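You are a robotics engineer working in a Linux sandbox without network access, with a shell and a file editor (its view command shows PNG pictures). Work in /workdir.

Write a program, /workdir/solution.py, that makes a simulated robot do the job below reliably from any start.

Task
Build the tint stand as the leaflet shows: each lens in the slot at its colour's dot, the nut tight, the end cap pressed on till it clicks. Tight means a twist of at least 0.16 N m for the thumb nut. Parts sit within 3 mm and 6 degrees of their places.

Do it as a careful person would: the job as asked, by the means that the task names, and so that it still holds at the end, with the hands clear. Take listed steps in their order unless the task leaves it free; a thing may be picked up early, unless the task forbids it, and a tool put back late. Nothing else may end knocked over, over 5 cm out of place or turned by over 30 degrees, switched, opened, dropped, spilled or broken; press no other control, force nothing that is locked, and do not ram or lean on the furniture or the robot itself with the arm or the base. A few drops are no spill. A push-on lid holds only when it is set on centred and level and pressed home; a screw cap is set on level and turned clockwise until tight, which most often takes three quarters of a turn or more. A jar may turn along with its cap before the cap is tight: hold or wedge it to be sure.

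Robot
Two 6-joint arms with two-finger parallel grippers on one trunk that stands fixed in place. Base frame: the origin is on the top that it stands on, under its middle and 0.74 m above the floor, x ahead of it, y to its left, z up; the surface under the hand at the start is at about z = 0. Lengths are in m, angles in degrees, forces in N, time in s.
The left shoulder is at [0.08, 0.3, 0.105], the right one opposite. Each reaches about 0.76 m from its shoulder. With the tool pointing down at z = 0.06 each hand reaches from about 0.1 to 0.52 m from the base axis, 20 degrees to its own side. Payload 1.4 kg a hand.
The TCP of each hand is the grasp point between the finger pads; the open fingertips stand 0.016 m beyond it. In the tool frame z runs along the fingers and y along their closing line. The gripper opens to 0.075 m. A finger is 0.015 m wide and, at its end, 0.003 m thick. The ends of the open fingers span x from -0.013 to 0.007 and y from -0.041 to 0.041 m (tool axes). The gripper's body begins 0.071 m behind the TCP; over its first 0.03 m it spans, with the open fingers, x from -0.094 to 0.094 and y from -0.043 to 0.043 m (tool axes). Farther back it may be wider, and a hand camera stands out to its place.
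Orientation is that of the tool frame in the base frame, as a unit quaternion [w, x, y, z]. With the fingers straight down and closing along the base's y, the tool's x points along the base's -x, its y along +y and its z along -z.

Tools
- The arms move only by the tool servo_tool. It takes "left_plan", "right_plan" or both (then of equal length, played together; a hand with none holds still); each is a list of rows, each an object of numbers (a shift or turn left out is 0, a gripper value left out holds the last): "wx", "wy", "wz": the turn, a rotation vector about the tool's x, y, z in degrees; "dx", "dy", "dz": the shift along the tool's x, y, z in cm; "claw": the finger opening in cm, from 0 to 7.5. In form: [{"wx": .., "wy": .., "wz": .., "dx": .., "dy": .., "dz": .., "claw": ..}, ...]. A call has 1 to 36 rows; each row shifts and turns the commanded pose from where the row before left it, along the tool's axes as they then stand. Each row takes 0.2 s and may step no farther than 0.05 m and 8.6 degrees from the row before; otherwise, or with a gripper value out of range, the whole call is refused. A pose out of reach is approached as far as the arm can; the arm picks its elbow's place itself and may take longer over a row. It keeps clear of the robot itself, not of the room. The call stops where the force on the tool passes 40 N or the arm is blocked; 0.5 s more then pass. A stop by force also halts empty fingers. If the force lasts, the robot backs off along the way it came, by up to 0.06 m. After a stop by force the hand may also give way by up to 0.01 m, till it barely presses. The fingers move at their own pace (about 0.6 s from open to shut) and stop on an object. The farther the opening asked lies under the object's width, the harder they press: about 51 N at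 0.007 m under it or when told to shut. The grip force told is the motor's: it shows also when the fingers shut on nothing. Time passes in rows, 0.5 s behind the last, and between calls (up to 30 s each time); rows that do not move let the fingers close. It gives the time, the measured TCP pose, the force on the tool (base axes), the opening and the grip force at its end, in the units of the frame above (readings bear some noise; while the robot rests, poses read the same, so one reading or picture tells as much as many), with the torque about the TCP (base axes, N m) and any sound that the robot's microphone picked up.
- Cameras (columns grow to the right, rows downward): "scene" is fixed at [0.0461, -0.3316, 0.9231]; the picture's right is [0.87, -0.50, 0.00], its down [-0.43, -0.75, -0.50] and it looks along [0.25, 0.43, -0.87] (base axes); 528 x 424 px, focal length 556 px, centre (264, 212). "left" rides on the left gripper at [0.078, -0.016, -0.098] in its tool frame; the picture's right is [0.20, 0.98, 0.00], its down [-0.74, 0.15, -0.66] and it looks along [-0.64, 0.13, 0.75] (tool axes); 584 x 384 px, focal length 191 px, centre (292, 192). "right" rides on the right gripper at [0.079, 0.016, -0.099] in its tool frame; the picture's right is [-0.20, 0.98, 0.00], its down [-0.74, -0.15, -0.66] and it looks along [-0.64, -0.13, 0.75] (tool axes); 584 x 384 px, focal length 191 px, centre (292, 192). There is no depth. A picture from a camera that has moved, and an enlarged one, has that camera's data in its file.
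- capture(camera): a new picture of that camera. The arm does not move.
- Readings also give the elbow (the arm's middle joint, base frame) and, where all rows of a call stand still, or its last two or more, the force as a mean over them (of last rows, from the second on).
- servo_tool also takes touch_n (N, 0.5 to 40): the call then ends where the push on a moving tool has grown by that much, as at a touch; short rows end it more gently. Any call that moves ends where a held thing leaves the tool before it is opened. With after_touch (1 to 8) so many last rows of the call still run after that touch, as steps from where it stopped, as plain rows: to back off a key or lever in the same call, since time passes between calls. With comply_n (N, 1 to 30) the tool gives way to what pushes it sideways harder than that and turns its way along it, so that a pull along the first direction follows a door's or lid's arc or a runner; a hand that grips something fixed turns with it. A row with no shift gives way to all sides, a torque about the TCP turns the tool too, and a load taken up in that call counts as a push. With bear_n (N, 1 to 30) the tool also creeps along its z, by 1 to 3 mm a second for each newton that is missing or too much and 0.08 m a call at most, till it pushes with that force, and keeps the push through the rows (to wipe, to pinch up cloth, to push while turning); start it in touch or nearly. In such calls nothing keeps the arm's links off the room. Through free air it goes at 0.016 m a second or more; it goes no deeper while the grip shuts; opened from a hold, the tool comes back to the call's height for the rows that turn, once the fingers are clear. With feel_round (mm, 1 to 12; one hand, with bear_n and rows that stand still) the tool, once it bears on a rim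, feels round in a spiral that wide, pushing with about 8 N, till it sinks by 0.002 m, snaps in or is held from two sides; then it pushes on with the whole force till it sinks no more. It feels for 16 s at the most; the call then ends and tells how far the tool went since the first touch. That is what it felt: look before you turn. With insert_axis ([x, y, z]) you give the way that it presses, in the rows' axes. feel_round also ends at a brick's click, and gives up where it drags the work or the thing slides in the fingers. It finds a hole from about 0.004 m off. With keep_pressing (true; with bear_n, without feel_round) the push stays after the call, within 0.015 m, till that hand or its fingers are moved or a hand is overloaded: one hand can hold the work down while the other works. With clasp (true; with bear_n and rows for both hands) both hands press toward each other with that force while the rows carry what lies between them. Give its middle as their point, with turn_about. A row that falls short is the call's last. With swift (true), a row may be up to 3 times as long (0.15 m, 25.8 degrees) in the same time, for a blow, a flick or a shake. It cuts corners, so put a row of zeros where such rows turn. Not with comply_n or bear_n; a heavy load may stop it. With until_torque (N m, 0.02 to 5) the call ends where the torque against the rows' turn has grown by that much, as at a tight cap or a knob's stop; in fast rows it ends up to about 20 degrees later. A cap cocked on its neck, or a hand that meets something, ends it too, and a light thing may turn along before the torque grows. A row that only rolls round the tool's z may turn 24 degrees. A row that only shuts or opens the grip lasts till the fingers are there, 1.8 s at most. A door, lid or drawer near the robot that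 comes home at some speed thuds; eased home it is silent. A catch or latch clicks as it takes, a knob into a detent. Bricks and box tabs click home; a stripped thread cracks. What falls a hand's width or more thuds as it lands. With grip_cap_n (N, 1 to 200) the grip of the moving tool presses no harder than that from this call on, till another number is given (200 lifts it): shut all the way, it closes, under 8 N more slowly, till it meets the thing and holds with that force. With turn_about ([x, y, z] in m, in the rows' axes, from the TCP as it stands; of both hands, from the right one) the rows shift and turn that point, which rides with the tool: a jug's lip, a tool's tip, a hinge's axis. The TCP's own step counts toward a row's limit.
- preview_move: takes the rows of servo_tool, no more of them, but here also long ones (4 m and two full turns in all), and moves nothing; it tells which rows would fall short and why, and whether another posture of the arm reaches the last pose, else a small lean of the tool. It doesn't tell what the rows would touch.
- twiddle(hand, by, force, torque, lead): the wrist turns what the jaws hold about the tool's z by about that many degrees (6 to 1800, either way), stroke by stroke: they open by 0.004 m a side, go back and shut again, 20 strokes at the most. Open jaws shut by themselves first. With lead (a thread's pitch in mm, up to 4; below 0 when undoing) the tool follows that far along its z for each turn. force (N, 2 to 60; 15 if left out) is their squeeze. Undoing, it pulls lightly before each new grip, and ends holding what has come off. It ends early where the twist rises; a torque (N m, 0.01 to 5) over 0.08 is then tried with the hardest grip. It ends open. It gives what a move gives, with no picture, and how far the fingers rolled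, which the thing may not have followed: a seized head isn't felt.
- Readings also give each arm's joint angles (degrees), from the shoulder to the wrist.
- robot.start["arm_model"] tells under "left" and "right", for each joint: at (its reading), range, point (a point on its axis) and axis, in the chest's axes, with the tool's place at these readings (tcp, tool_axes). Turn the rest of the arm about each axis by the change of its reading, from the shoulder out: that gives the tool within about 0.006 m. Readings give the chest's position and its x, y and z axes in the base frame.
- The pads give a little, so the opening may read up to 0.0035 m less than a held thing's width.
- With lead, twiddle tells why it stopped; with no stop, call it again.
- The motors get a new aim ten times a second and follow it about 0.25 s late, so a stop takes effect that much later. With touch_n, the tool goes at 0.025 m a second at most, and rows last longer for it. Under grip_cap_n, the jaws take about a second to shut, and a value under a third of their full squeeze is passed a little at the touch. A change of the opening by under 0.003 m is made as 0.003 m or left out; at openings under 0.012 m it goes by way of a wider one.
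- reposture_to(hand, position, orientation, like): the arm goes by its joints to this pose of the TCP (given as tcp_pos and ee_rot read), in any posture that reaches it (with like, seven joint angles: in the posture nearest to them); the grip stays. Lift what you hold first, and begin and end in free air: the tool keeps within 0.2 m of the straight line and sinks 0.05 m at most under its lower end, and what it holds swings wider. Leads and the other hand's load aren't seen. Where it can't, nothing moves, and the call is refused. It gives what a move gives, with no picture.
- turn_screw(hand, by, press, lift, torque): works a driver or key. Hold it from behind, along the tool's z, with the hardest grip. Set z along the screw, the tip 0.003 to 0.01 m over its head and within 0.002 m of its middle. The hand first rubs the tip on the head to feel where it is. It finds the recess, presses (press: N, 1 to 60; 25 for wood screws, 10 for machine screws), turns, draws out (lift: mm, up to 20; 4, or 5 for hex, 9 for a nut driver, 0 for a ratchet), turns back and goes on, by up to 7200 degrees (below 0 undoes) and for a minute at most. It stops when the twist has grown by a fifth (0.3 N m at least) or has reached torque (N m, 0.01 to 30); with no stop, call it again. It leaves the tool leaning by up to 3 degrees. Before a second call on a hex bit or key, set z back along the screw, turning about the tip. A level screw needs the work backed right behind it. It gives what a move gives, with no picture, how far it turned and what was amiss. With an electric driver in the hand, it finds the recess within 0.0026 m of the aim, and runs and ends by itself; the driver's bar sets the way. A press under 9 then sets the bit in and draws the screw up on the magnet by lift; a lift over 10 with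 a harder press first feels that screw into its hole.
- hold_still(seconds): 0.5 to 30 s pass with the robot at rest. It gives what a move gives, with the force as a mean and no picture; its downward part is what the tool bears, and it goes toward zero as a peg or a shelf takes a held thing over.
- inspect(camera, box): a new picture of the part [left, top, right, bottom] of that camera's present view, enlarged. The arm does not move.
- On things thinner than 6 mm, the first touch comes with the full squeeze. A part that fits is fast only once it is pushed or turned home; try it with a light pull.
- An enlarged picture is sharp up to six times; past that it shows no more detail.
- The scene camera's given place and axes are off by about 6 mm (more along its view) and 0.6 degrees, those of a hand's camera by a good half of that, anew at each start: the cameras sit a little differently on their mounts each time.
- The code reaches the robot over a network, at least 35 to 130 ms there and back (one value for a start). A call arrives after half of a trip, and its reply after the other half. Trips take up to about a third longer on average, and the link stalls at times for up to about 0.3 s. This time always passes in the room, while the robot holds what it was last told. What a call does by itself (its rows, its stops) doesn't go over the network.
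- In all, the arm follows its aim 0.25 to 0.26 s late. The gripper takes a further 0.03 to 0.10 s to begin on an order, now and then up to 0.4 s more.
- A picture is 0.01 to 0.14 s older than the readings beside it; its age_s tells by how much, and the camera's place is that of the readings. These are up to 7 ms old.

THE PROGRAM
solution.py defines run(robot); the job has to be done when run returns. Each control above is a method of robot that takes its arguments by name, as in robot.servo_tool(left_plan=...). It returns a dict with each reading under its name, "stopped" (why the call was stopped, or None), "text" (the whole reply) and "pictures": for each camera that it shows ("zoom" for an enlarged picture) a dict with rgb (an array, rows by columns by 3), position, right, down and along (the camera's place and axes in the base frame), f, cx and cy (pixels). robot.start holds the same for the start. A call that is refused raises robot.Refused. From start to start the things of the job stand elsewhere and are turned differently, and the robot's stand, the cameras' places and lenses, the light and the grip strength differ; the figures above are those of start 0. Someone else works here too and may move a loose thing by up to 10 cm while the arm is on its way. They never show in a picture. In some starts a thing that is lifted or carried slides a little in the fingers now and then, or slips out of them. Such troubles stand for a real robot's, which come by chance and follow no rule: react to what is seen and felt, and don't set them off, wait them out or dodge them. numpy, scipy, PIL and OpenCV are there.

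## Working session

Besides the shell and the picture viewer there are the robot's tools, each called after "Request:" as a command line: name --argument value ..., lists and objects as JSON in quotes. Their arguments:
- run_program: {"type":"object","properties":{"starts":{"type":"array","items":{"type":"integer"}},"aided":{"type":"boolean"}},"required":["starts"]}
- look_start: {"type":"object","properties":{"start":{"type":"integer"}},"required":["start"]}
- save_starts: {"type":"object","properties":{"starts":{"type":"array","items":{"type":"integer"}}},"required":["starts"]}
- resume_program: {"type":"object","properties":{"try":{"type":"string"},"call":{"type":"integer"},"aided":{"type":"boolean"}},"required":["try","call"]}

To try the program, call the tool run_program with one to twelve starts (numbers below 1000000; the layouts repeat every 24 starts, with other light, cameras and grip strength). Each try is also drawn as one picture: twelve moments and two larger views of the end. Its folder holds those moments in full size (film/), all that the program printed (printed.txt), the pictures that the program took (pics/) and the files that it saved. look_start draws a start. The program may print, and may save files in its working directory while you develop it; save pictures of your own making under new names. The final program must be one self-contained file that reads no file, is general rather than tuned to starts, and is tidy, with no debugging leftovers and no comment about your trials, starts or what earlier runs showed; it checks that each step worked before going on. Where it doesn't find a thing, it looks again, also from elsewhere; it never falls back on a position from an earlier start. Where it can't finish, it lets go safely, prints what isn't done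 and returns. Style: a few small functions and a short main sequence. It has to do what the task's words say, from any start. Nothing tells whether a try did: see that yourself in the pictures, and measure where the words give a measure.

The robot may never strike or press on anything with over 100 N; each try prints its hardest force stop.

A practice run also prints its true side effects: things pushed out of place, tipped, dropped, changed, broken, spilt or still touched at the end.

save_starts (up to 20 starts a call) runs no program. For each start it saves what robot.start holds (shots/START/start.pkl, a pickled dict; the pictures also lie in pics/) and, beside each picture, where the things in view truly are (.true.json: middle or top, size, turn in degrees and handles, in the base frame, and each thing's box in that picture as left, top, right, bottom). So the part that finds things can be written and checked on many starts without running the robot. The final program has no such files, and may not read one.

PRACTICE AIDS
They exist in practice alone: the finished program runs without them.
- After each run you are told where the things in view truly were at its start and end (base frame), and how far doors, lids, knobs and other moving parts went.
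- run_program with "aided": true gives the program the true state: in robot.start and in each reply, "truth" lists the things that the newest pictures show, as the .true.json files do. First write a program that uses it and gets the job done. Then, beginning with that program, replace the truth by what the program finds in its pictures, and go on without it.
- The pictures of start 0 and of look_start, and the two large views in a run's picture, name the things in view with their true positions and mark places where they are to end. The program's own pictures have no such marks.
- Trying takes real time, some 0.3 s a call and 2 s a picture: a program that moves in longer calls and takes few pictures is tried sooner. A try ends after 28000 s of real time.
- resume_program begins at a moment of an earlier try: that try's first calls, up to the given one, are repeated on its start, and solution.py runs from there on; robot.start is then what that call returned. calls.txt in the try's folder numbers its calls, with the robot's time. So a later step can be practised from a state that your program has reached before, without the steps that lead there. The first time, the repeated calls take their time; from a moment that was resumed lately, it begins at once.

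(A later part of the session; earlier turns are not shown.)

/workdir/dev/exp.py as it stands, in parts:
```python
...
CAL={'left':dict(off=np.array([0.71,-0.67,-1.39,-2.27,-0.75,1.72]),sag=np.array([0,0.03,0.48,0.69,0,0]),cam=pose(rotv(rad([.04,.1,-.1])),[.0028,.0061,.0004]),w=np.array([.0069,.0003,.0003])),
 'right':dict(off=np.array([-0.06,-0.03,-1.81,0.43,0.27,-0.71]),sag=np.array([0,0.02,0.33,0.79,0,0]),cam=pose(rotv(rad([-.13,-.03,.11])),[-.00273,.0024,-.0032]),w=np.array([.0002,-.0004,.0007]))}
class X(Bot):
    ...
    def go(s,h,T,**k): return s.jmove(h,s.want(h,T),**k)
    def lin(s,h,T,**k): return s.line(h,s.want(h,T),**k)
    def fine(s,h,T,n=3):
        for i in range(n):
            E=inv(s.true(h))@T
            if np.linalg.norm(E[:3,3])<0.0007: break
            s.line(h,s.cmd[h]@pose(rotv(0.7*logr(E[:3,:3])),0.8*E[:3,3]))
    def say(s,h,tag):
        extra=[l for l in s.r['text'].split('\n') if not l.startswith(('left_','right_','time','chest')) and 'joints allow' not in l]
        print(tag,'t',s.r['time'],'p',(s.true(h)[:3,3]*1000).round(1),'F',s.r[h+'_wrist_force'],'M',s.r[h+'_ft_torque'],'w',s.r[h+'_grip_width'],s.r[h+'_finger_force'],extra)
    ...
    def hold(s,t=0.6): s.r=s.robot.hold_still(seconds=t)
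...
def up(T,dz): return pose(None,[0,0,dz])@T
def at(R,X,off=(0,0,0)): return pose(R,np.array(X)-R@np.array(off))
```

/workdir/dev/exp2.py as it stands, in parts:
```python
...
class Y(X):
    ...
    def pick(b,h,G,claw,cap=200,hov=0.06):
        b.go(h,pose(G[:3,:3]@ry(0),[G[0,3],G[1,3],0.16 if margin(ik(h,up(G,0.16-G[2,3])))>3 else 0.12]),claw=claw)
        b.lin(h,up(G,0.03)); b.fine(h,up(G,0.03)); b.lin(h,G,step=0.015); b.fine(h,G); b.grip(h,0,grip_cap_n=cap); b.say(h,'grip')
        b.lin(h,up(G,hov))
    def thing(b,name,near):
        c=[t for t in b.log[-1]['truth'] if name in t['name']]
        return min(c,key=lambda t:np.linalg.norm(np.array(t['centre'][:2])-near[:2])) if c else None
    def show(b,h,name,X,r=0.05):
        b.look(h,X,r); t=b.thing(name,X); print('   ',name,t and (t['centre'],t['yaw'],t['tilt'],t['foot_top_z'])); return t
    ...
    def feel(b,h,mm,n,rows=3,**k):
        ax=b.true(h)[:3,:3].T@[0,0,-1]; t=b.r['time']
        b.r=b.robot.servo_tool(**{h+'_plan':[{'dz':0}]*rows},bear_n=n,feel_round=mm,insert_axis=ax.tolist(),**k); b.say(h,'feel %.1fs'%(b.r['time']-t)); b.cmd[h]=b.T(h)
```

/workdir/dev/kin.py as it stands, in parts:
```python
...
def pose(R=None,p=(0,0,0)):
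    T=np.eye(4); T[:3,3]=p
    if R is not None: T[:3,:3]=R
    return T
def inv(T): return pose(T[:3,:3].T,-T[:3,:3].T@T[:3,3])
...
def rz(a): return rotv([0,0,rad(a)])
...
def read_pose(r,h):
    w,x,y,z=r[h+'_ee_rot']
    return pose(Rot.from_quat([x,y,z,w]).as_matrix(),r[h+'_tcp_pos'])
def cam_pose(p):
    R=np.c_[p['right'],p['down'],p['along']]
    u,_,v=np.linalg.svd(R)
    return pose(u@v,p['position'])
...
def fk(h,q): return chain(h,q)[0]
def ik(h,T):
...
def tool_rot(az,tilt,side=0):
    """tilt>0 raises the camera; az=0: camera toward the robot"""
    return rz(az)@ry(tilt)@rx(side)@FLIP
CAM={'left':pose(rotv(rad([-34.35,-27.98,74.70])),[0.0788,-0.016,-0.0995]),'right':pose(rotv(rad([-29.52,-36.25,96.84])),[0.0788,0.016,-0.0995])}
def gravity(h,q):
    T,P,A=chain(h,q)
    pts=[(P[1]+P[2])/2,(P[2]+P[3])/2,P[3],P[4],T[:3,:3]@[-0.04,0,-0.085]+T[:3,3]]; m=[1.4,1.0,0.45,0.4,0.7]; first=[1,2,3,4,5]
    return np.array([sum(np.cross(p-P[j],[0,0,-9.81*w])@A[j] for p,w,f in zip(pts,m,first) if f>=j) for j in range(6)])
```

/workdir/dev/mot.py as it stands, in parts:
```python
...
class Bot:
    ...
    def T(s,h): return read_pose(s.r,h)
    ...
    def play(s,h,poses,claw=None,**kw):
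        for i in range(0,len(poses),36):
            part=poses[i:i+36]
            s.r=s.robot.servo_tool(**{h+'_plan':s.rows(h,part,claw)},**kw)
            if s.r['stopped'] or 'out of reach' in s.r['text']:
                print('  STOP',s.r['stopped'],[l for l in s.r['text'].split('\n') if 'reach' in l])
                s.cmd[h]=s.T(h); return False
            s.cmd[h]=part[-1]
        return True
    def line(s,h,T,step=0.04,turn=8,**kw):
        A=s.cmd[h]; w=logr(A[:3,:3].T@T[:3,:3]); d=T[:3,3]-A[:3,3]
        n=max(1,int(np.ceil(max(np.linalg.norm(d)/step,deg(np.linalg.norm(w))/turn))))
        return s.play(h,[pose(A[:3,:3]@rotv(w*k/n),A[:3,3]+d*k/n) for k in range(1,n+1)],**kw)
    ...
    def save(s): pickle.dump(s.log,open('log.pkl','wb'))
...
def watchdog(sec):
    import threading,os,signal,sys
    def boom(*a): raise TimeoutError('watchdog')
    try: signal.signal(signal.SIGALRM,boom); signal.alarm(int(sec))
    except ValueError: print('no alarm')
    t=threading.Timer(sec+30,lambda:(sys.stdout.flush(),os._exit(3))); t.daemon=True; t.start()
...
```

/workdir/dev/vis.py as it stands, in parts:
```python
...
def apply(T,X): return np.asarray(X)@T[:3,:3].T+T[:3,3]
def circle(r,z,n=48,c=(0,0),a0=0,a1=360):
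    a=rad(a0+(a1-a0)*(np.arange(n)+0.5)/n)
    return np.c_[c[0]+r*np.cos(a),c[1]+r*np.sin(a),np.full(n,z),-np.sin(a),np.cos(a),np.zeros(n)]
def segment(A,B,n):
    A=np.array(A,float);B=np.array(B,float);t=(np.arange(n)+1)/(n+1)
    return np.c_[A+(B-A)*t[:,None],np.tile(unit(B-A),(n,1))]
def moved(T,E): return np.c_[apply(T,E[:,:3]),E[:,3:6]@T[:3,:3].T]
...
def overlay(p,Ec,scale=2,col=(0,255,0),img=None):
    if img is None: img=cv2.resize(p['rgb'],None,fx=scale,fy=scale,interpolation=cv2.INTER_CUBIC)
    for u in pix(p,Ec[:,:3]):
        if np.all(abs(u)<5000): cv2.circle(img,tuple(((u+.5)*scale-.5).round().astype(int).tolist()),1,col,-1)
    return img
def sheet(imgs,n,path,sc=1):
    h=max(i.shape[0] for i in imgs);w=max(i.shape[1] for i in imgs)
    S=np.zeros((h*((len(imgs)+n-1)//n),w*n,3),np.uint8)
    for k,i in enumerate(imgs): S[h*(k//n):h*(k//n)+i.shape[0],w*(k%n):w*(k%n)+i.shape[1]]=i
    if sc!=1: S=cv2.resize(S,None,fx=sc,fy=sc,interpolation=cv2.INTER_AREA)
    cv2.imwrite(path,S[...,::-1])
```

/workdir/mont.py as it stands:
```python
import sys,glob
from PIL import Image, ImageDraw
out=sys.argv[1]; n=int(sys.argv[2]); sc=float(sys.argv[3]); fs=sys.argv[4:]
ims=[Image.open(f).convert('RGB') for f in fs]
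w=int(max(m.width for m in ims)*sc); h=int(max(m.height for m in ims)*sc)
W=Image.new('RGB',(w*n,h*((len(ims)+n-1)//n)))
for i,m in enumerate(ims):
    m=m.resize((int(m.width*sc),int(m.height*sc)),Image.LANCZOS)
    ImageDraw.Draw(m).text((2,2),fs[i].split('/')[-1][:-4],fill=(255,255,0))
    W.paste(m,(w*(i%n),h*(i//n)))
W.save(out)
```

Request:
resume_program --try "015_start11" --call 56 --aided true

```text
start 11: the program ran to its end; ended at 87 s after 6 calls; force stops 0; side effects: none; picture: runs/020_start11/film.png
truly, at the start (base frame, m): spindle base middle [0.198, -0.064, 0.1], turned 13.0 degrees; foot collar middle [0.562, -0.278, 0.007], turned 144.0 degrees; sample lens middle [0.447, -0.359, 0.031], turned -90.0 degrees; sample lens middle [0.422, 0.254, 0.031], turned -103.0 degrees; sample lens middle [0.399, -0.301, 0.031], turned -90.0 degrees; sample lens middle [0.482, 0.299, 0.031], turned -103.0 degrees; sample lens middle [0.447, -0.243, 0.031], turned -90.0 degrees; sample lens middle [0.449, 0.367, 0.031], turned -103.0 degrees; sample lens middle [0.399, -0.359, 0.031], turned -90.0 degrees; sample lens middle [0.496, 0.356, 0.031], turned -103.0 degrees; large tier middle [0.216, 0.155, 0.015], turned -27.0 degrees; sample lens middle [0.399, -0.243, 0.031], turned -90.0 degrees; sample lens middle [0.436, 0.31, 0.031], turned -103.0 degrees; sample lens middle [0.469, 0.243, 0.031], turned -103.0 degrees; sample lens middle [0.447, -0.301, 0.031], turned -90.0 degrees; small tier middle [0.23, -0.33, 0.015], turned -124.0 degrees
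truly, at the end (base frame, m): spindle base middle [0.198, -0.064, 0.1], turned 13.0 degrees; foot collar middle [0.198, -0.064, 0.021], turned -166.0 degrees; sample lens middle [0.447, -0.359, 0.031], turned -90.0 degrees; sample lens middle [0.422, 0.254, 0.031], turned -103.0 degrees; sample lens middle [0.399, -0.301, 0.031], turned -90.0 degrees; sample lens middle [0.482, 0.299, 0.031], turned -103.0 degrees; sample lens middle [0.447, -0.243, 0.031], turned -90.0 degrees; sample lens middle [0.449, 0.367, 0.031], turned -103.0 degrees; sample lens middle [0.399, -0.359, 0.031], turned -90.0 degrees; sample lens middle [0.496, 0.356, 0.031], turned -103.0 degrees; large tier middle [0.198, -0.064, 0.043], turned 16.0 degrees; sample lens middle [0.399, -0.243, 0.031], turned -90.0 degrees; sample lens middle [0.436, 0.31, 0.031], turned -103.0 degrees; sample lens middle [0.469, 0.243, 0.031], turned -103.0 degrees; sample lens middle [0.447, -0.301, 0.031], turned -90.0 degrees; small tier middle [0.23, -0.33, 0.015], turned -124.0 degrees
feel 20.4s t 80.5 p [193.4 -54.5 120.1] F [0.0, -1.3, -0.4] M [0.44, 0.13, -0.01] w 0.0276 54.2 ['the left tool went since the first touch: [0.0025, 0.0013, -0.0768]', 'stopped in row 3 (left hand): it sank and bears again, or is held from two sides; the commanded pose is now the measured one']
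    large ([0.198, -0.064, 0.106], 18.0, 1, [0.089, 0.124])
    spindle base [0.198, -0.064, 0.1] 13.0 0 [0.0, 0.199]
open t 81.6 p [193.3 -54.6 120.2] F [0.1, -0.9, 0.5] M [0.03, 0.01, 0.0] w 0.0446 0.0 []
    large ([0.198, -0.064, 0.043], 16.0, 0, [0.028, 0.058])
```

```bash
cd /workdir; tail -3 runs/020_start11/calls.txt; cat > solution.py <<'E'
import sys; sys.path.insert(0,'/workdir/dev')
from exp2 import *
def run(robot):
    watchdog(550)
    b=Y(robot); h='right'
    try:
        P=np.array([0.399,-0.359,0.0355]); off=(-0.001,0,0.012)
        G=at(tool_rot(-90,0),P,off); b.pick(h,G,0.022,200,0.06)
        t=b.show(h,'lens',P+[0,0,0.06],0.04)
        a=196; Q=S+rz(a)@[0.0582,0,0.028+0.0355]
        b.go(h,pose(tool_rot(0,-10),[0.3,-0.25,0.16]))
        G=at(tool_rot(a-90,0),Q,off); b.go(h,up(G,0.05)); b.lin(h,up(G,0.012)); b.fine(h,up(G,0.012))
        t=b.show(h,'lens',Q-[0,0,0.02],0.025); b.say(h,'hover'); print(Q)
        for dx,dy,dw in [(0,0,0),(2,0,0),(0,2,0),(-2,-2,0),(0,0,3),(1.5,-1.5,-3),(0,0,6)]:
            print('trial',dx,dy,dw)
            H=up(G,0.012)@pose(rz(dw),[dx/1000,dy/1000,0]); b.lin(h,H); b.fine(h,H)
            t=b.show(h,'lens',Q-[0,0,0.02],0.025)
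            b.feel(h,3,8); t=b.show(h,'lens',Q-[0,0,0.02],0.025); t=b.thing('large',S); print('    tier',t and (t['centre'],t['yaw'],t['tilt']))
            b.line(h,up(b.cmd[h],0.02),step=0.007); b.say(h,'up')
    finally: b.save()
E
```

```text
60 82.8 s servo_tool
61 82.9 s inspect
62 86.7 s servo_tool
```

Request:
resume_program --try "020_start11" --call 62 --aided true

```text
start 11: the program ran to its end; ended at 262 s after 73 calls; force stops 18, the hardest at 57 N; side effects: ts purple is still touched; ts base is still touched; picture: runs/021_start11/film.png
truly, at the start (base frame, m): spindle base middle [0.198, -0.064, 0.1], turned 13.0 degrees; foot collar middle [0.562, -0.278, 0.007], turned 144.0 degrees; sample lens middle [0.447, -0.359, 0.031], turned -90.0 degrees; sample lens middle [0.422, 0.254, 0.031], turned -103.0 degrees; sample lens middle [0.399, -0.301, 0.031], turned -90.0 degrees; sample lens middle [0.482, 0.299, 0.031], turned -103.0 degrees; sample lens middle [0.447, -0.243, 0.031], turned -90.0 degrees; sample lens middle [0.449, 0.367, 0.031], turned -103.0 degrees; sample lens middle [0.399, -0.359, 0.031], turned -90.0 degrees; sample lens middle [0.496, 0.356, 0.031], turned -103.0 degrees; large tier middle [0.216, 0.155, 0.015], turned -27.0 degrees; sample lens middle [0.399, -0.243, 0.031], turned -90.0 degrees; sample lens middle [0.436, 0.31, 0.031], turned -103.0 degrees; sample lens middle [0.469, 0.243, 0.031], turned -103.0 degrees; sample lens middle [0.447, -0.301, 0.031], turned -90.0 degrees; small tier middle [0.23, -0.33, 0.015], turned -124.0 degrees
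truly, at the end (base frame, m): spindle base middle [0.113, -0.001, 0.111], turned 103.0 degrees; foot collar middle [0.131, 0.006, 0.035], turned -77.0 degrees; sample lens middle [0.452, -0.359, 0.031], turned -88.0 degrees; sample lens middle [0.422, 0.254, 0.031], turned -103.0 degrees; sample lens middle [0.403, -0.302, 0.031], turned -88.0 degrees; sample lens middle [0.482, 0.299, 0.031], turned -103.0 degrees; sample lens middle [0.448, -0.243, 0.031], turned -88.0 degrees; sample lens middle [0.449, 0.367, 0.031], turned -103.0 degrees; sample lens middle [0.148, -0.066, 0.092], turned 95.0 degrees; sample lens middle [0.496, 0.356, 0.031], turned -103.0 degrees; large tier middle [0.126, 0.004, 0.056], turned 99.0 degrees; sample lens middle [0.4, -0.244, 0.031], turned -88.0 degrees; sample lens middle [0.436, 0.31, 0.031], turned -103.0 degrees; sample lens middle [0.469, 0.243, 0.031], turned -103.0 degrees; sample lens middle [0.45, -0.301, 0.031], turned -88.0 degrees; small tier middle [0.23, -0.33, 0.015], turned -124.0 degrees
d its limit at 42 N (the readings are from after the stop); the commanded pose is now the measured one []
  STOP stopped in row 1 (right hand): the force on the tool passed its limit at 45 N (the readings are from after the stop); the commanded pose is now the measured one []
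    lens ([0.151, -0.086, 0.082], 104.0, 2, [0.057, 0.108])
feel 16.9s t 216.2 p [146.8 -86.2  97.6] F [4.6, 5.5, 11.6] M [0.02, 0.62, -0.21] w 0.0032 54.2 ['the right tool went since the first touch: [0.0001, -0.0007, -0.0033]', 'stops so far: 14, the hardest at 57 N']
    lens ([0.151, -0.087, 0.079], 99.0, 2, [0.053, 0.105])
    tier ([0.139, -0.036, 0.065], 64.0, 27)
up t 217.5 p [150.5 -85.  113.5] F [3.9, -0.2, -2.6] M [-0.12, 0.28, -0.23] w 0.0032 54.1 ['stops so far: 14, the hardest at 57 N']
trial 1.5 -1.5 -3
  STOP stopped in row 2 (right hand): the force on the tool passed its limit at 40 N (the readings are from after the stop); the commanded pose is now the measured one []
  STOP stopped in row 1 (right hand): the force on the tool passed its limit at 50 N (the readings are from after the stop); the commanded pose is now the measured one []
    lens ([0.14, -0.066, 0.081], 106.0, 7, [0.054, 0.109])
feel 17.4s t 238.6 p [140.9 -65.8  97.3] F [3.1, 1.5, 6.8] M [-0.09, 0.66, -0.25] w 0.0032 54.0 ['the right tool went since the first touch: [0.0041, 0.0014, -0.0025]', 'stops so far: 16, the hardest at 57 N']
    lens ([0.144, -0.063, 0.079], 105.0, 9, [0.051, 0.107])
    tier ([0.129, -0.013, 0.061], 92.0, 20)
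up t 239.9 p [145.8 -71.7 114.1] F [3.5, -1.5, -3.0] M [-0.11, 0.29, -0.21] w 0.0032 53.9 ['stops so far: 16, the hardest at 57 N']
trial 0 0 6
  STOP stopped in row 1 (right hand): the force on the tool passed its limit at 47 N (the readings are from after the stop); the commanded pose is now the measured one []
  STOP stopped in row 1 (right hand): the force on the tool passed its limit at 41 N (the readings are from after the stop); the commanded pose is now the measured one []
    lens ([0.138, -0.063, 0.078], 98.0, 7, [0.05, 0.105])
feel 16.8s t 260.6 p [136.6 -63.4  95.6] F [6.6, 4.0, 12.3] M [0.09, 1.05, -0.51] w 0.0032 53.8 ['the right tool went since the first touch: [0.0014, 0.001, -0.0006]', 'stops so far: 18, the hardest at 57 N']
    lens ([0.14, -0.063, 0.077], 95.0, 5, [0.05, 0.104])
    tier ([0.124, 0.003, 0.058], 99.0, 17)
up t 261.9 p [143.2 -65.2 110.8] F [3.7, -1.1, -2.8] M [-0.18, 0.3, -0.28] w 0.0032 54.1 ['stops so far: 18, the hardest at 57 N']
```

```bash
cd /workdir; cut -c1-230 runs/021_start11/printed.txt | head -32
```

```text
grip t 95.2 p [ 399.1 -357.7   47.2] F [-0.8, 0.0, 1.7] M [-0.01, -0.04, -0.06] w 0.0032 54.3 []
    lens ([0.403, -0.36, 0.089], -90.0, 0, [0.064, 0.114])
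  STOP stopped in row 1 (right hand): the force on the tool passed its limit at 40 N (the readings are from after the stop); the commanded pose is now the measured one []
  STOP stopped in row 1 (right hand): the force on the tool passed its limit at 40 N (the readings are from after the stop); the commanded pose is now the measured one []
  STOP stopped in row 1 (right hand): the force on the tool passed its limit at 46 N (the readings are from after the stop); the commanded pose is now the measured one []
    lens ([0.164, -0.092, 0.088], 106.0, 7, [0.062, 0.115])
hover t 106.6 p [159.1 -88.6 105.6] F [1.7, -0.5, 16.3] M [0.28, 0.88, -0.15] w 0.0032 53.7 ['stops so far: 3, the hardest at 46 N', 'stopped in row 1 (right hand): the force on the tool passed its limit at 46 N (the readings are 
[ 0.1421 -0.08    0.0635]
trial 0 0 0
  STOP stopped in row 1 (right hand): the force on the tool passed its limit at 49 N (the readings are from after the stop); the commanded pose is now the measured one []
  STOP stopped in row 1 (right hand): the force on the tool passed its limit at 54 N (the readings are from after the stop); the commanded pose is now the measured one []
  STOP stopped in row 1 (right hand): the force on the tool passed its limit at 41 N (the readings are from after the stop); the commanded pose is now the measured one []
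    lens ([0.164, -0.092, 0.087], 106.0, 7, [0.061, 0.114])
feel 16.8s t 127.6 p [159.7 -87.3 105.3] F [4.8, 2.2, 10.7] M [0.01, 0.62, -0.1] w 0.0032 54.4 ['the right tool went since the first touch: [0.0013, 0.0003, 0.0]', 'stops so far: 6, the hardest at 54 N']
    lens ([0.165, -0.092, 0.087], 107.0, 9, [0.06, 0.115])
    tier ([0.16, -0.056, 0.067], 37.0, 30)
up t 128.9 p [164.  -74.4 119.9] F [3.9, 1.5, -3.1] M [0.03, 0.27, -0.07] w 0.0032 53.9 ['stops so far: 6, the hardest at 54 N']
trial 2 0 0
  STOP stopped in row 1 (right hand): the force on the tool passed its limit at 57 N (the readings are from after the stop); the commanded pose is now the measured one []
  STOP stopped in row 1 (right hand): the force on the tool passed its limit at 55 N (the readings are from after the stop); the commanded pose is now the measured one []
    lens ([0.161, -0.09, 0.085], 107.0, 6, [0.059, 0.112])
feel 16.9s t 149.4 p [157.  -85.9 104.5] F [3.1, 0.4, 13.0] M [0.05, 0.74, -0.07] w 0.0032 53.9 ['the right tool went since the first touch: [0.0012, 0.0003, 0.0012]', 'stops so far: 8, the hardest at 57 N']
    lens ([0.162, -0.091, 0.087], 108.0, 8, [0.059, 0.114])
    tier ([0.156, -0.055, 0.066], 41.0, 29)
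up t 150.6 p [162.  -68.6 116.5] F [4.3, 1.3, -3.4] M [-0.04, 0.21, -0.07] w 0.0032 53.9 ['stops so far: 8, the hardest at 57 N']
trial 0 2 0
  STOP stopped in row 2 (right hand): the force on the tool passed its limit at 44 N (the readings are from after the stop); the commanded pose is now the measured one []
  STOP stopped in row 1 (right hand): the force on the tool passed its limit at 44 N (the readings are from after the stop); the commanded pose is now the measured one []
    lens ([0.158, -0.09, 0.084], 107.0, 5, [0.058, 0.111])
feel 16.9s t 171.9 p [151.8 -87.5 100.5] F [3.1, -1.7, 7.4] M [0.09, 0.6, -0.06] w 0.0032 54.3 ['the right tool went since the first touch: [-0.001, -0.0002, -0.002]', 'stops so far: 10, the hardest at 57 N']
    lens ([0.156, -0.09, 0.082], 107.0, 3, [0.056, 0.108])
    tier ([0.15, -0.052, 0.066], 46.0, 29)
```

View /workdir/runs/021_start11/film.png

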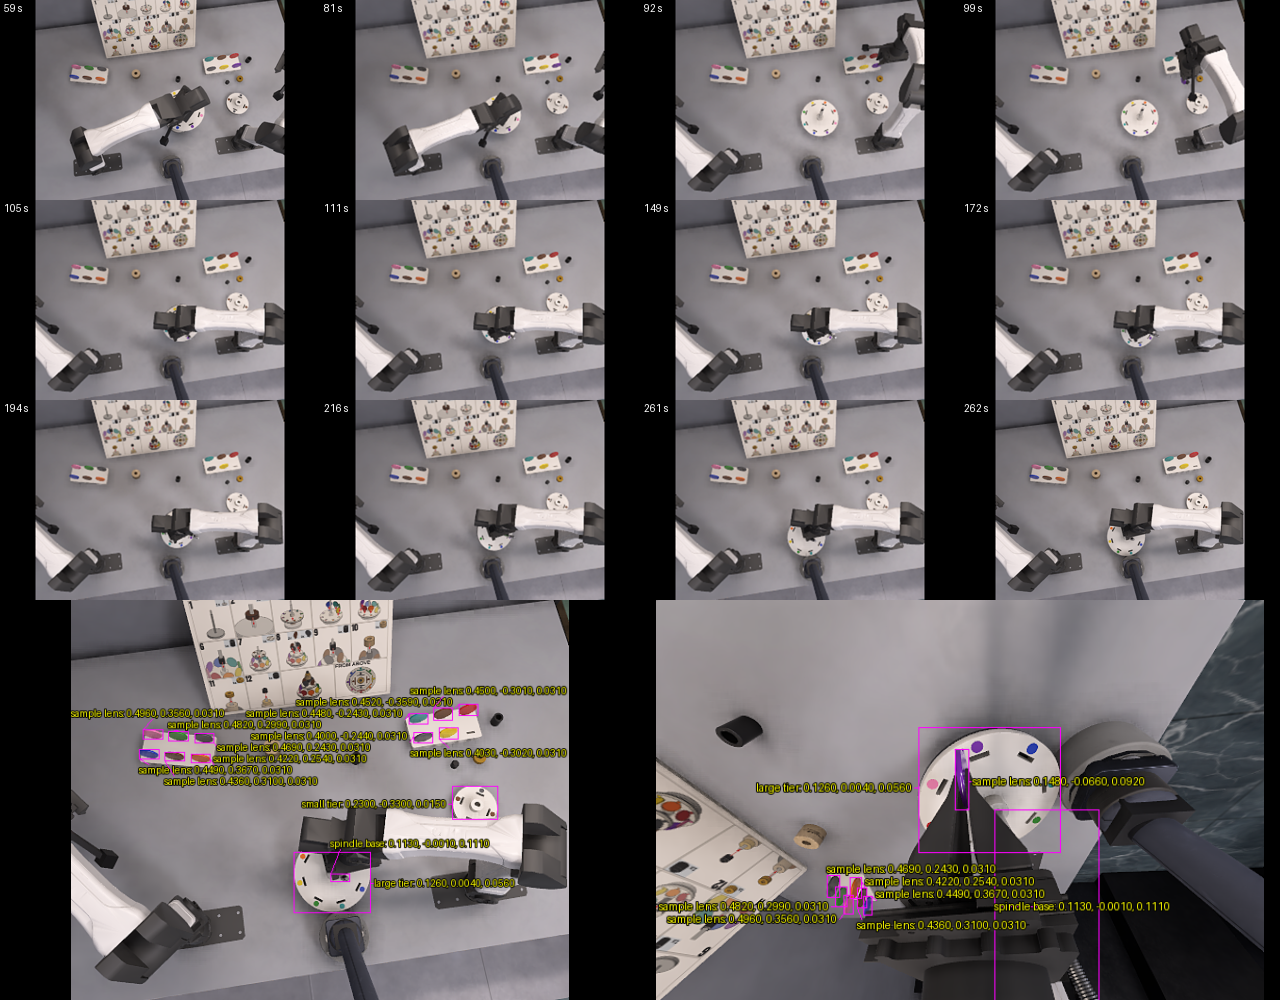

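```bash
cd /workdir; python - <<'E'
s=open('dev/mot.py').read()
s=s.replace("                s.cmd[h]=s.T(h); return False","                s.cmd[h]=s.T(h)\n                if 'limit' in str(s.r['stopped']) or 'blocked' in str(s.r['stopped']): raise RuntimeError('hit')\n                return False")
open('dev/mot.py','w').write(s)
E
cat > solution.py <<'E'
import sys; sys.path.insert(0,'/workdir/dev')
from exp2 import *
def run(robot):
    watchdog(550)
    b=Y(robot); h='right'
    try:
        P=np.array([0.399,-0.359,0.0355]); off=(-0.001,0,0.012)
        G=at(tool_rot(-90,0),P,off); b.pick(h,G,0.022,200,0.06)
        t=b.show(h,'lens',P+[0,0,0.06],0.04)
        a=196; Q=S+rz(a)@[0.0582,0,0.028+0.0355]
        b.go(h,pose(tool_rot(0,-10),[0.3,-0.3,0.16]))
        b.go(h,pose(tool_rot(60,0),[0.17,-0.23,0.14]))
        G=at(tool_rot(a-90,0),Q,off); b.go(h,up(G,0.05)@pose(None,[0.1,0,0]));  b.lin(h,up(G,0.05))
        for i in range(4): print('creep',b.r['time'],ik(h,b.cmd[h])-ik(h,b.T(h))); b.hold(0.5)
        b.lin(h,up(G,0.012)); 
        for i in range(4): print('creep',b.r['time'],ik(h,b.cmd[h])-ik(h,b.T(h))); b.hold(0.5)
        b.fine(h,up(G,0.012))
        t=b.show(h,'lens',Q-[0,0,0.02],0.025); b.say(h,'hover'); print(Q)
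        for dx,dy,dw in [(0,0,0),(2,0,0),(0,2,0),(-2,-2,0),(0,0,3),(1.5,-1.5,-3),(0,0,6)]:
            print('trial',dx,dy,dw)
            H=up(G,0.012)@pose(rz(dw),[dx/1000,dy/1000,0]); b.lin(h,H); b.fine(h,H)
            t=b.show(h,'lens',Q-[0,0,0.02],0.025)
            b.feel(h,3,8); t=b.show(h,'lens',Q-[0,0,0.02],0.025); t=b.thing('large',S); print('    tier',t and (t['centre'],t['yaw'],t['tilt']))
            b.line(h,up(b.cmd[h],0.02),step=0.007)
    finally: b.save()
E
```

```text
(no output)
```

Request:
resume_program --try "020_start11" --call 62 --aided true

```text
start 11: the program ran to its end; ended at 269 s after 81 calls; force stops 0; side effects: ts purple is still touched; picture: runs/022_start11/film.png
truly, at the start (base frame, m): spindle base middle [0.198, -0.064, 0.1], turned 13.0 degrees; foot collar middle [0.562, -0.278, 0.007], turned 144.0 degrees; sample lens middle [0.447, -0.359, 0.031], turned -90.0 degrees; sample lens middle [0.422, 0.254, 0.031], turned -103.0 degrees; sample lens middle [0.399, -0.301, 0.031], turned -90.0 degrees; sample lens middle [0.482, 0.299, 0.031], turned -103.0 degrees; sample lens middle [0.447, -0.243, 0.031], turned -90.0 degrees; sample lens middle [0.449, 0.367, 0.031], turned -103.0 degrees; sample lens middle [0.399, -0.359, 0.031], turned -90.0 degrees; sample lens middle [0.496, 0.356, 0.031], turned -103.0 degrees; large tier middle [0.216, 0.155, 0.015], turned -27.0 degrees; sample lens middle [0.399, -0.243, 0.031], turned -90.0 degrees; sample lens middle [0.436, 0.31, 0.031], turned -103.0 degrees; sample lens middle [0.469, 0.243, 0.031], turned -103.0 degrees; sample lens middle [0.447, -0.301, 0.031], turned -90.0 degrees; small tier middle [0.23, -0.33, 0.015], turned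 -124.0 degrees
truly, at the end (base frame, m): spindle base middle [0.198, -0.064, 0.1], turned 13.0 degrees; sample lens middle [0.451, -0.358, 0.031], turned -89.0 degrees; sample lens middle [0.422, 0.254, 0.031], turned -103.0 degrees; sample lens middle [0.402, -0.301, 0.031], turned -89.0 degrees; sample lens middle [0.482, 0.299, 0.031], turned -103.0 degrees; sample lens middle [0.447, -0.242, 0.031], turned -89.0 degrees; sample lens middle [0.449, 0.367, 0.031], turned -103.0 degrees; sample lens middle [0.147, -0.083, 0.08], turned 100.0 degrees; sample lens middle [0.496, 0.356, 0.031], turned -103.0 degrees; large tier middle [0.199, -0.064, 0.043], turned 19.0 degrees; sample lens middle [0.399, -0.243, 0.031], turned -89.0 degrees; sample lens middle [0.436, 0.31, 0.031], turned -103.0 degrees; sample lens middle [0.469, 0.243, 0.031], turned -103.0 degrees; sample lens middle [0.45, -0.3, 0.031], turned -89.0 degrees; small tier middle [0.23, -0.33, 0.015], turned -124.0 degrees; tier spacer middle [0.379, -0.09, 0.014], turned 113.0 degrees
 -80.6  87.2] F [-0.1, 0.8, 1.8] M [-0.03, 0.04, 0.02] w 0.0032 54.1 []
[ 0.1421 -0.08    0.0635]
trial 0 0 0
    lens ([0.145, -0.084, 0.069], 106.0, 1, [0.043, 0.094])
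feel 17.7s t 135.1 p [143.5 -82.8  83.6] F [-2.5, 0.4, 9.6] M [0.03, 0.09, 0.04] w 0.0032 53.8 ['the right tool went since the first touch: [0.0009, -0.0008, 0.0001]']
    lens ([0.145, -0.087, 0.066], 106.0, 2, [0.04, 0.092])
    tier ([0.198, -0.064, 0.043], 18.0, 1)
trial 2 0 0
    lens ([0.146, -0.085, 0.069], 106.0, 1, [0.043, 0.094])
feel 17.6s t 157.1 p [145.1 -83.7  83.4] F [-2.4, -1.1, 8.8] M [0.05, 0.01, 0.06] w 0.0032 54.0 ['the right tool went since the first touch: [0.0008, -0.0006, 0.0001]']
    lens ([0.147, -0.088, 0.066], 106.0, 1, [0.041, 0.092])
    tier ([0.198, -0.064, 0.043], 19.0, 1)
trial 0 2 0
    lens ([0.144, -0.084, 0.07], 106.0, 1, [0.044, 0.095])
feel 17.7s t 179.2 p [141.6 -84.3  83.4] F [-1.8, 0.8, 10.9] M [-0.04, 0.05, 0.03] w 0.0032 54.4 ['the right tool went since the first touch: [0.0008, -0.0005, -0.0001]']
    lens ([0.144, -0.089, 0.066], 105.0, 2, [0.04, 0.092])
    tier ([0.198, -0.064, 0.043], 19.0, 1)
trial -2 -2 0
    lens ([0.146, -0.081, 0.069], 106.0, 1, [0.043, 0.094])
feel 17.7s t 201.3 p [141.6 -80.2  83.8] F [1.5, 0.8, 7.1] M [0.01, 0.0, 0.01] w 0.0032 54.5 ['the right tool went since the first touch: [-0.0002, -0.0008, 0.0001]']
    lens ([0.146, -0.085, 0.066], 106.0, 2, [0.041, 0.092])
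    tier ([0.198, -0.064, 0.043], 19.0, 1)
trial 0 0 3
    lens ([0.145, -0.084, 0.068], 103.0, 1, [0.043, 0.094])
feel 17.5s t 223.2 p [143.3 -81.8  83.6] F [-1.4, 4.5, 10.8] M [0.03, 0.01, 0.01] w 0.0032 54.3 ['the right tool went since the first touch: [0.0008, -0.0003, 0.0]']
    lens ([0.145, -0.086, 0.066], 103.0, 2, [0.04, 0.092])
    tier ([0.198, -0.064, 0.043], 19.0, 1)
trial 1.5 -1.5 -3
    lens ([0.148, -0.084, 0.069], 110.0, 1, [0.044, 0.095])
feel 17.4s t 245.0 p [146.  -83.3  83.6] F [-0.2, 3.1, 12.1] M [0.02, 0.06, -0.07] w 0.0032 53.9 ['the right tool went since the first touch: [0.0008, -0.0003, 0.0]']
    lens ([0.148, -0.087, 0.066], 110.0, 2, [0.04, 0.092])
    tier ([0.198, -0.064, 0.043], 19.0, 1)
trial 0 0 6
    lens ([0.145, -0.083, 0.071], 100.0, 1, [0.045, 0.096])
feel 17.6s t 267.4 p [143.2 -83.3  83.5] F [-1.1, 2.4, 10.2] M [0.12, 0.01, -0.05] w 0.0032 53.7 ['the right tool went since the first touch: [0.0008, -0.0003, 0.0]']
    lens ([0.145, -0.088, 0.066], 100.0, 1, [0.04, 0.092])
    tier ([0.198, -0.064, 0.043], 19.0, 1)
```

```bash
cd /workdir; cut -c1-250 runs/022_start11/printed.txt | head -28;  python mont.py pics/m2.png 6 0.5 $(ls runs/022_start11/pics/*zoom.png | tail -16)
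```

```text
grip t 96.5 p [ 398.9 -358.7   46.8] F [4.5, -1.6, 2.6] M [-0.09, 0.02, -0.01] w 0.003 53.9 []
    lens ([0.403, -0.36, 0.091], -90.0, 0, [0.066, 0.117])
creep 105.6 [ 0.1795 -0.1349  0.2932 -0.2405 -0.2954 -1.2283]
creep 106.7 [ 0.0335 -0.2561  0.3979 -0.2655 -0.1864 -0.3493]
creep 107.7 [ 0.028  -0.2769  0.4413 -0.2882 -0.1864 -0.3438]
creep 108.8 [ 0.0484 -0.2825  0.4469 -0.2881 -0.1865 -0.3642]
creep 110.7 [ 0.2005 -0.0328  0.7424 -2.1115 -0.3251 -0.2642]
creep 111.8 [ 0.0822 -0.0198  0.4716 -0.6615 -0.2282 -0.3056]
creep 112.8 [ 0.0822 -0.0232  0.4521 -0.6385 -0.2282 -0.3056]
creep 113.9 [ 0.0877 -0.0022  0.431  -0.6384 -0.2282 -0.3112]
    lens ([0.145, -0.084, 0.069], 106.0, 1, [0.043, 0.095])
hover t 116.5 p [142.2 -80.6  87.2] F [-0.1, 0.8, 1.8] M [-0.03, 0.04, 0.02] w 0.0032 54.1 []
[ 0.1421 -0.08    0.0635]
trial 0 0 0
    lens ([0.145, -0.084, 0.069], 106.0, 1, [0.043, 0.094])
feel 17.7s t 135.1 p [143.5 -82.8  83.6] F [-2.5, 0.4, 9.6] M [0.03, 0.09, 0.04] w 0.0032 53.8 ['the right tool went since the first touch: [0.0009, -0.0008, 0.0001]']
    lens ([0.145, -0.087, 0.066], 106.0, 2, [0.04, 0.092])
    tier ([0.198, -0.064, 0.043], 18.0, 1)
trial 2 0 0
    lens ([0.146, -0.085, 0.069], 106.0, 1, [0.043, 0.094])
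feel 17.6s t 157.1 p [145.1 -83.7  83.4] F [-2.4, -1.1, 8.8] M [0.05, 0.01, 0.06] w 0.0032 54.0 ['the right tool went since the first touch: [0.0008, -0.0006, 0.0001]']
    lens ([0.147, -0.088, 0.066], 106.0, 1, [0.041, 0.092])
    tier ([0.198, -0.064, 0.043], 19.0, 1)
trial 0 2 0
    lens ([0.144, -0.084, 0.07], 106.0, 1, [0.044, 0.095])
feel 17.7s t 179.2 p [141.6 -84.3  83.4] F [-1.8, 0.8, 10.9] M [-0.04, 0.05, 0.03] w 0.0032 54.4 ['the right tool went since the first touch: [0.0008, -0.0005, -0.0001]']
    lens ([0.144, -0.089, 0.066], 105.0, 2, [0.04, 0.092])
    tier ([0.198, -0.064, 0.043], 19.0, 1)
```

View /workdir/pics/m2.png

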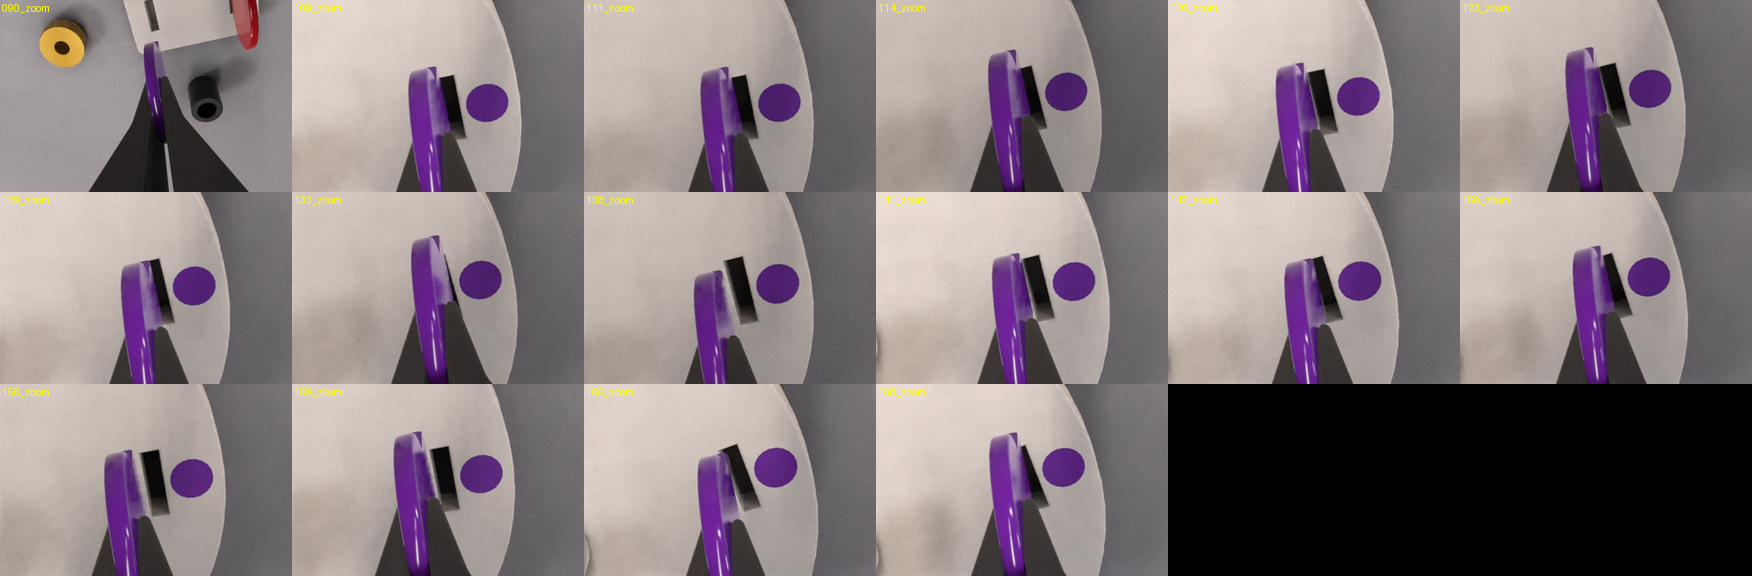

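```bash
cd /workdir; cat > /tmp/s.py <<'E'
import sys,pickle; sys.path.insert(0,'dev')
from vis import *
from exp import CAL,gravity
np.set_printoptions(precision=4,suppress=True)
L=pickle.load(open('runs/022_start11/log.pkl','rb'))
def truetool(p):
    h=p['cam'];c=CAL[h];q=ik(h,cam_pose(p)@inv(CAM[h]))
    return pose(None,-c['w'])@fk(h,q+c['off']+c['sag']*gravity(h,q))
def rect(c,a,b): 
    P=[np.array(c)+i*np.array(a)+j*np.array(b) for i,j in[(1,1),(1,-1),(-1,-1),(-1,1)]]
    return np.vstack([segment(P[i],P[(i+1)%4],8) for i in range(4)])
ims=[]
for p in L[:4]+L[7:9]:
    T=truetool(p); C=T@CAM['right']@CAL['right']['cam']
    le=min([t for t in p['truth'] if 'lens' in t['name']],key=lambda t:np.linalg.norm(t['centre']-T[:3,3]))
    print(T[:3,3],le['centre'],le['yaw'],apply(inv(T),le['centre']),ik('right',T), 'cam-vs-reading',apply(inv(read_pose(p['r'],'right')),(cam_pose(p)@inv(CAM['right']))[:3,3]))
    ti=[t for t in p['truth'] if 'large' in t['name']]
    img=cv2.resize(p['rgb'],None,fx=1,fy=1)
    if ti:
        W=pose(None,[0.198,-0.064,0.028])@pose(rz(ti[0]['yaw']+180))
        E=np.vstack([circle(.0054,.014,24,(.0696,0)),rect([.0582,0,.014],[.00233,0,0],[0,.00935,0]),circle(.078,.014,200)])
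        overlay(p,moved(inv(C)@W,E),1,(0,255,0),img)
    E=rect([0,0,-.025],[.009,0,0],[0,.002,0])
    overlay(p,moved(inv(C)@pose(rz(le['yaw']),le['centre']),E),1,(255,255,0),img)
    ims.append(img)
sheet(ims,3,'pics/m2.png')
E
python /tmp/s.py
```

```text
[ 0.4038 -0.36    0.1066] [0.403, -0.36, 0.091] -90.0 [ 0.     -0.0009  0.0156] [-16.8028  18.704   86.8905  73.835   -0.0528 -73.2242] cam-vs-reading [-0.0003 -0.0012 -0.0002]
[ 0.1429 -0.0818  0.087 ] [0.145, -0.084, 0.069] 106.0 [ 0.0028 -0.0014  0.0179] [ 74.6281   0.0993 113.1611  66.5739   0.2732  31.4062] cam-vs-reading [ 0.0014 -0.0004  0.0002]
[ 0.1428 -0.082   0.0872] [0.145, -0.084, 0.069] 106.0 [ 0.0027 -0.0016  0.0182] [ 74.6075   0.0441 113.1538  66.6291   0.3366  31.3927] cam-vs-reading [ 0.0015 -0.0003  0.0002]
[ 0.144  -0.0842  0.0835] [0.145, -0.087, 0.066] 106.0 [ 0.0028 -0.0004  0.0175] [ 74.2222   0.6786 113.5285  66.4985   0.162   30.9728] cam-vs-reading [ 0.0015 -0.0001  0.0002]
[ 0.142  -0.0858  0.083 ] [0.144, -0.089, 0.066] 105.0 [ 0.0033 -0.0012  0.0171] [ 74.6286   0.5778 113.8033  66.6702  -0.0108  30.4444] cam-vs-reading [0.0016 0.     0.0004]
[ 0.144  -0.0787  0.0868] [0.146, -0.081, 0.069] 106.0 [ 0.0028 -0.0012  0.0178] [ 74.7397   0.6337 112.658   66.3469   0.0196  31.32  ] cam-vs-reading [ 0.0017 -0.0001  0.0001]
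```

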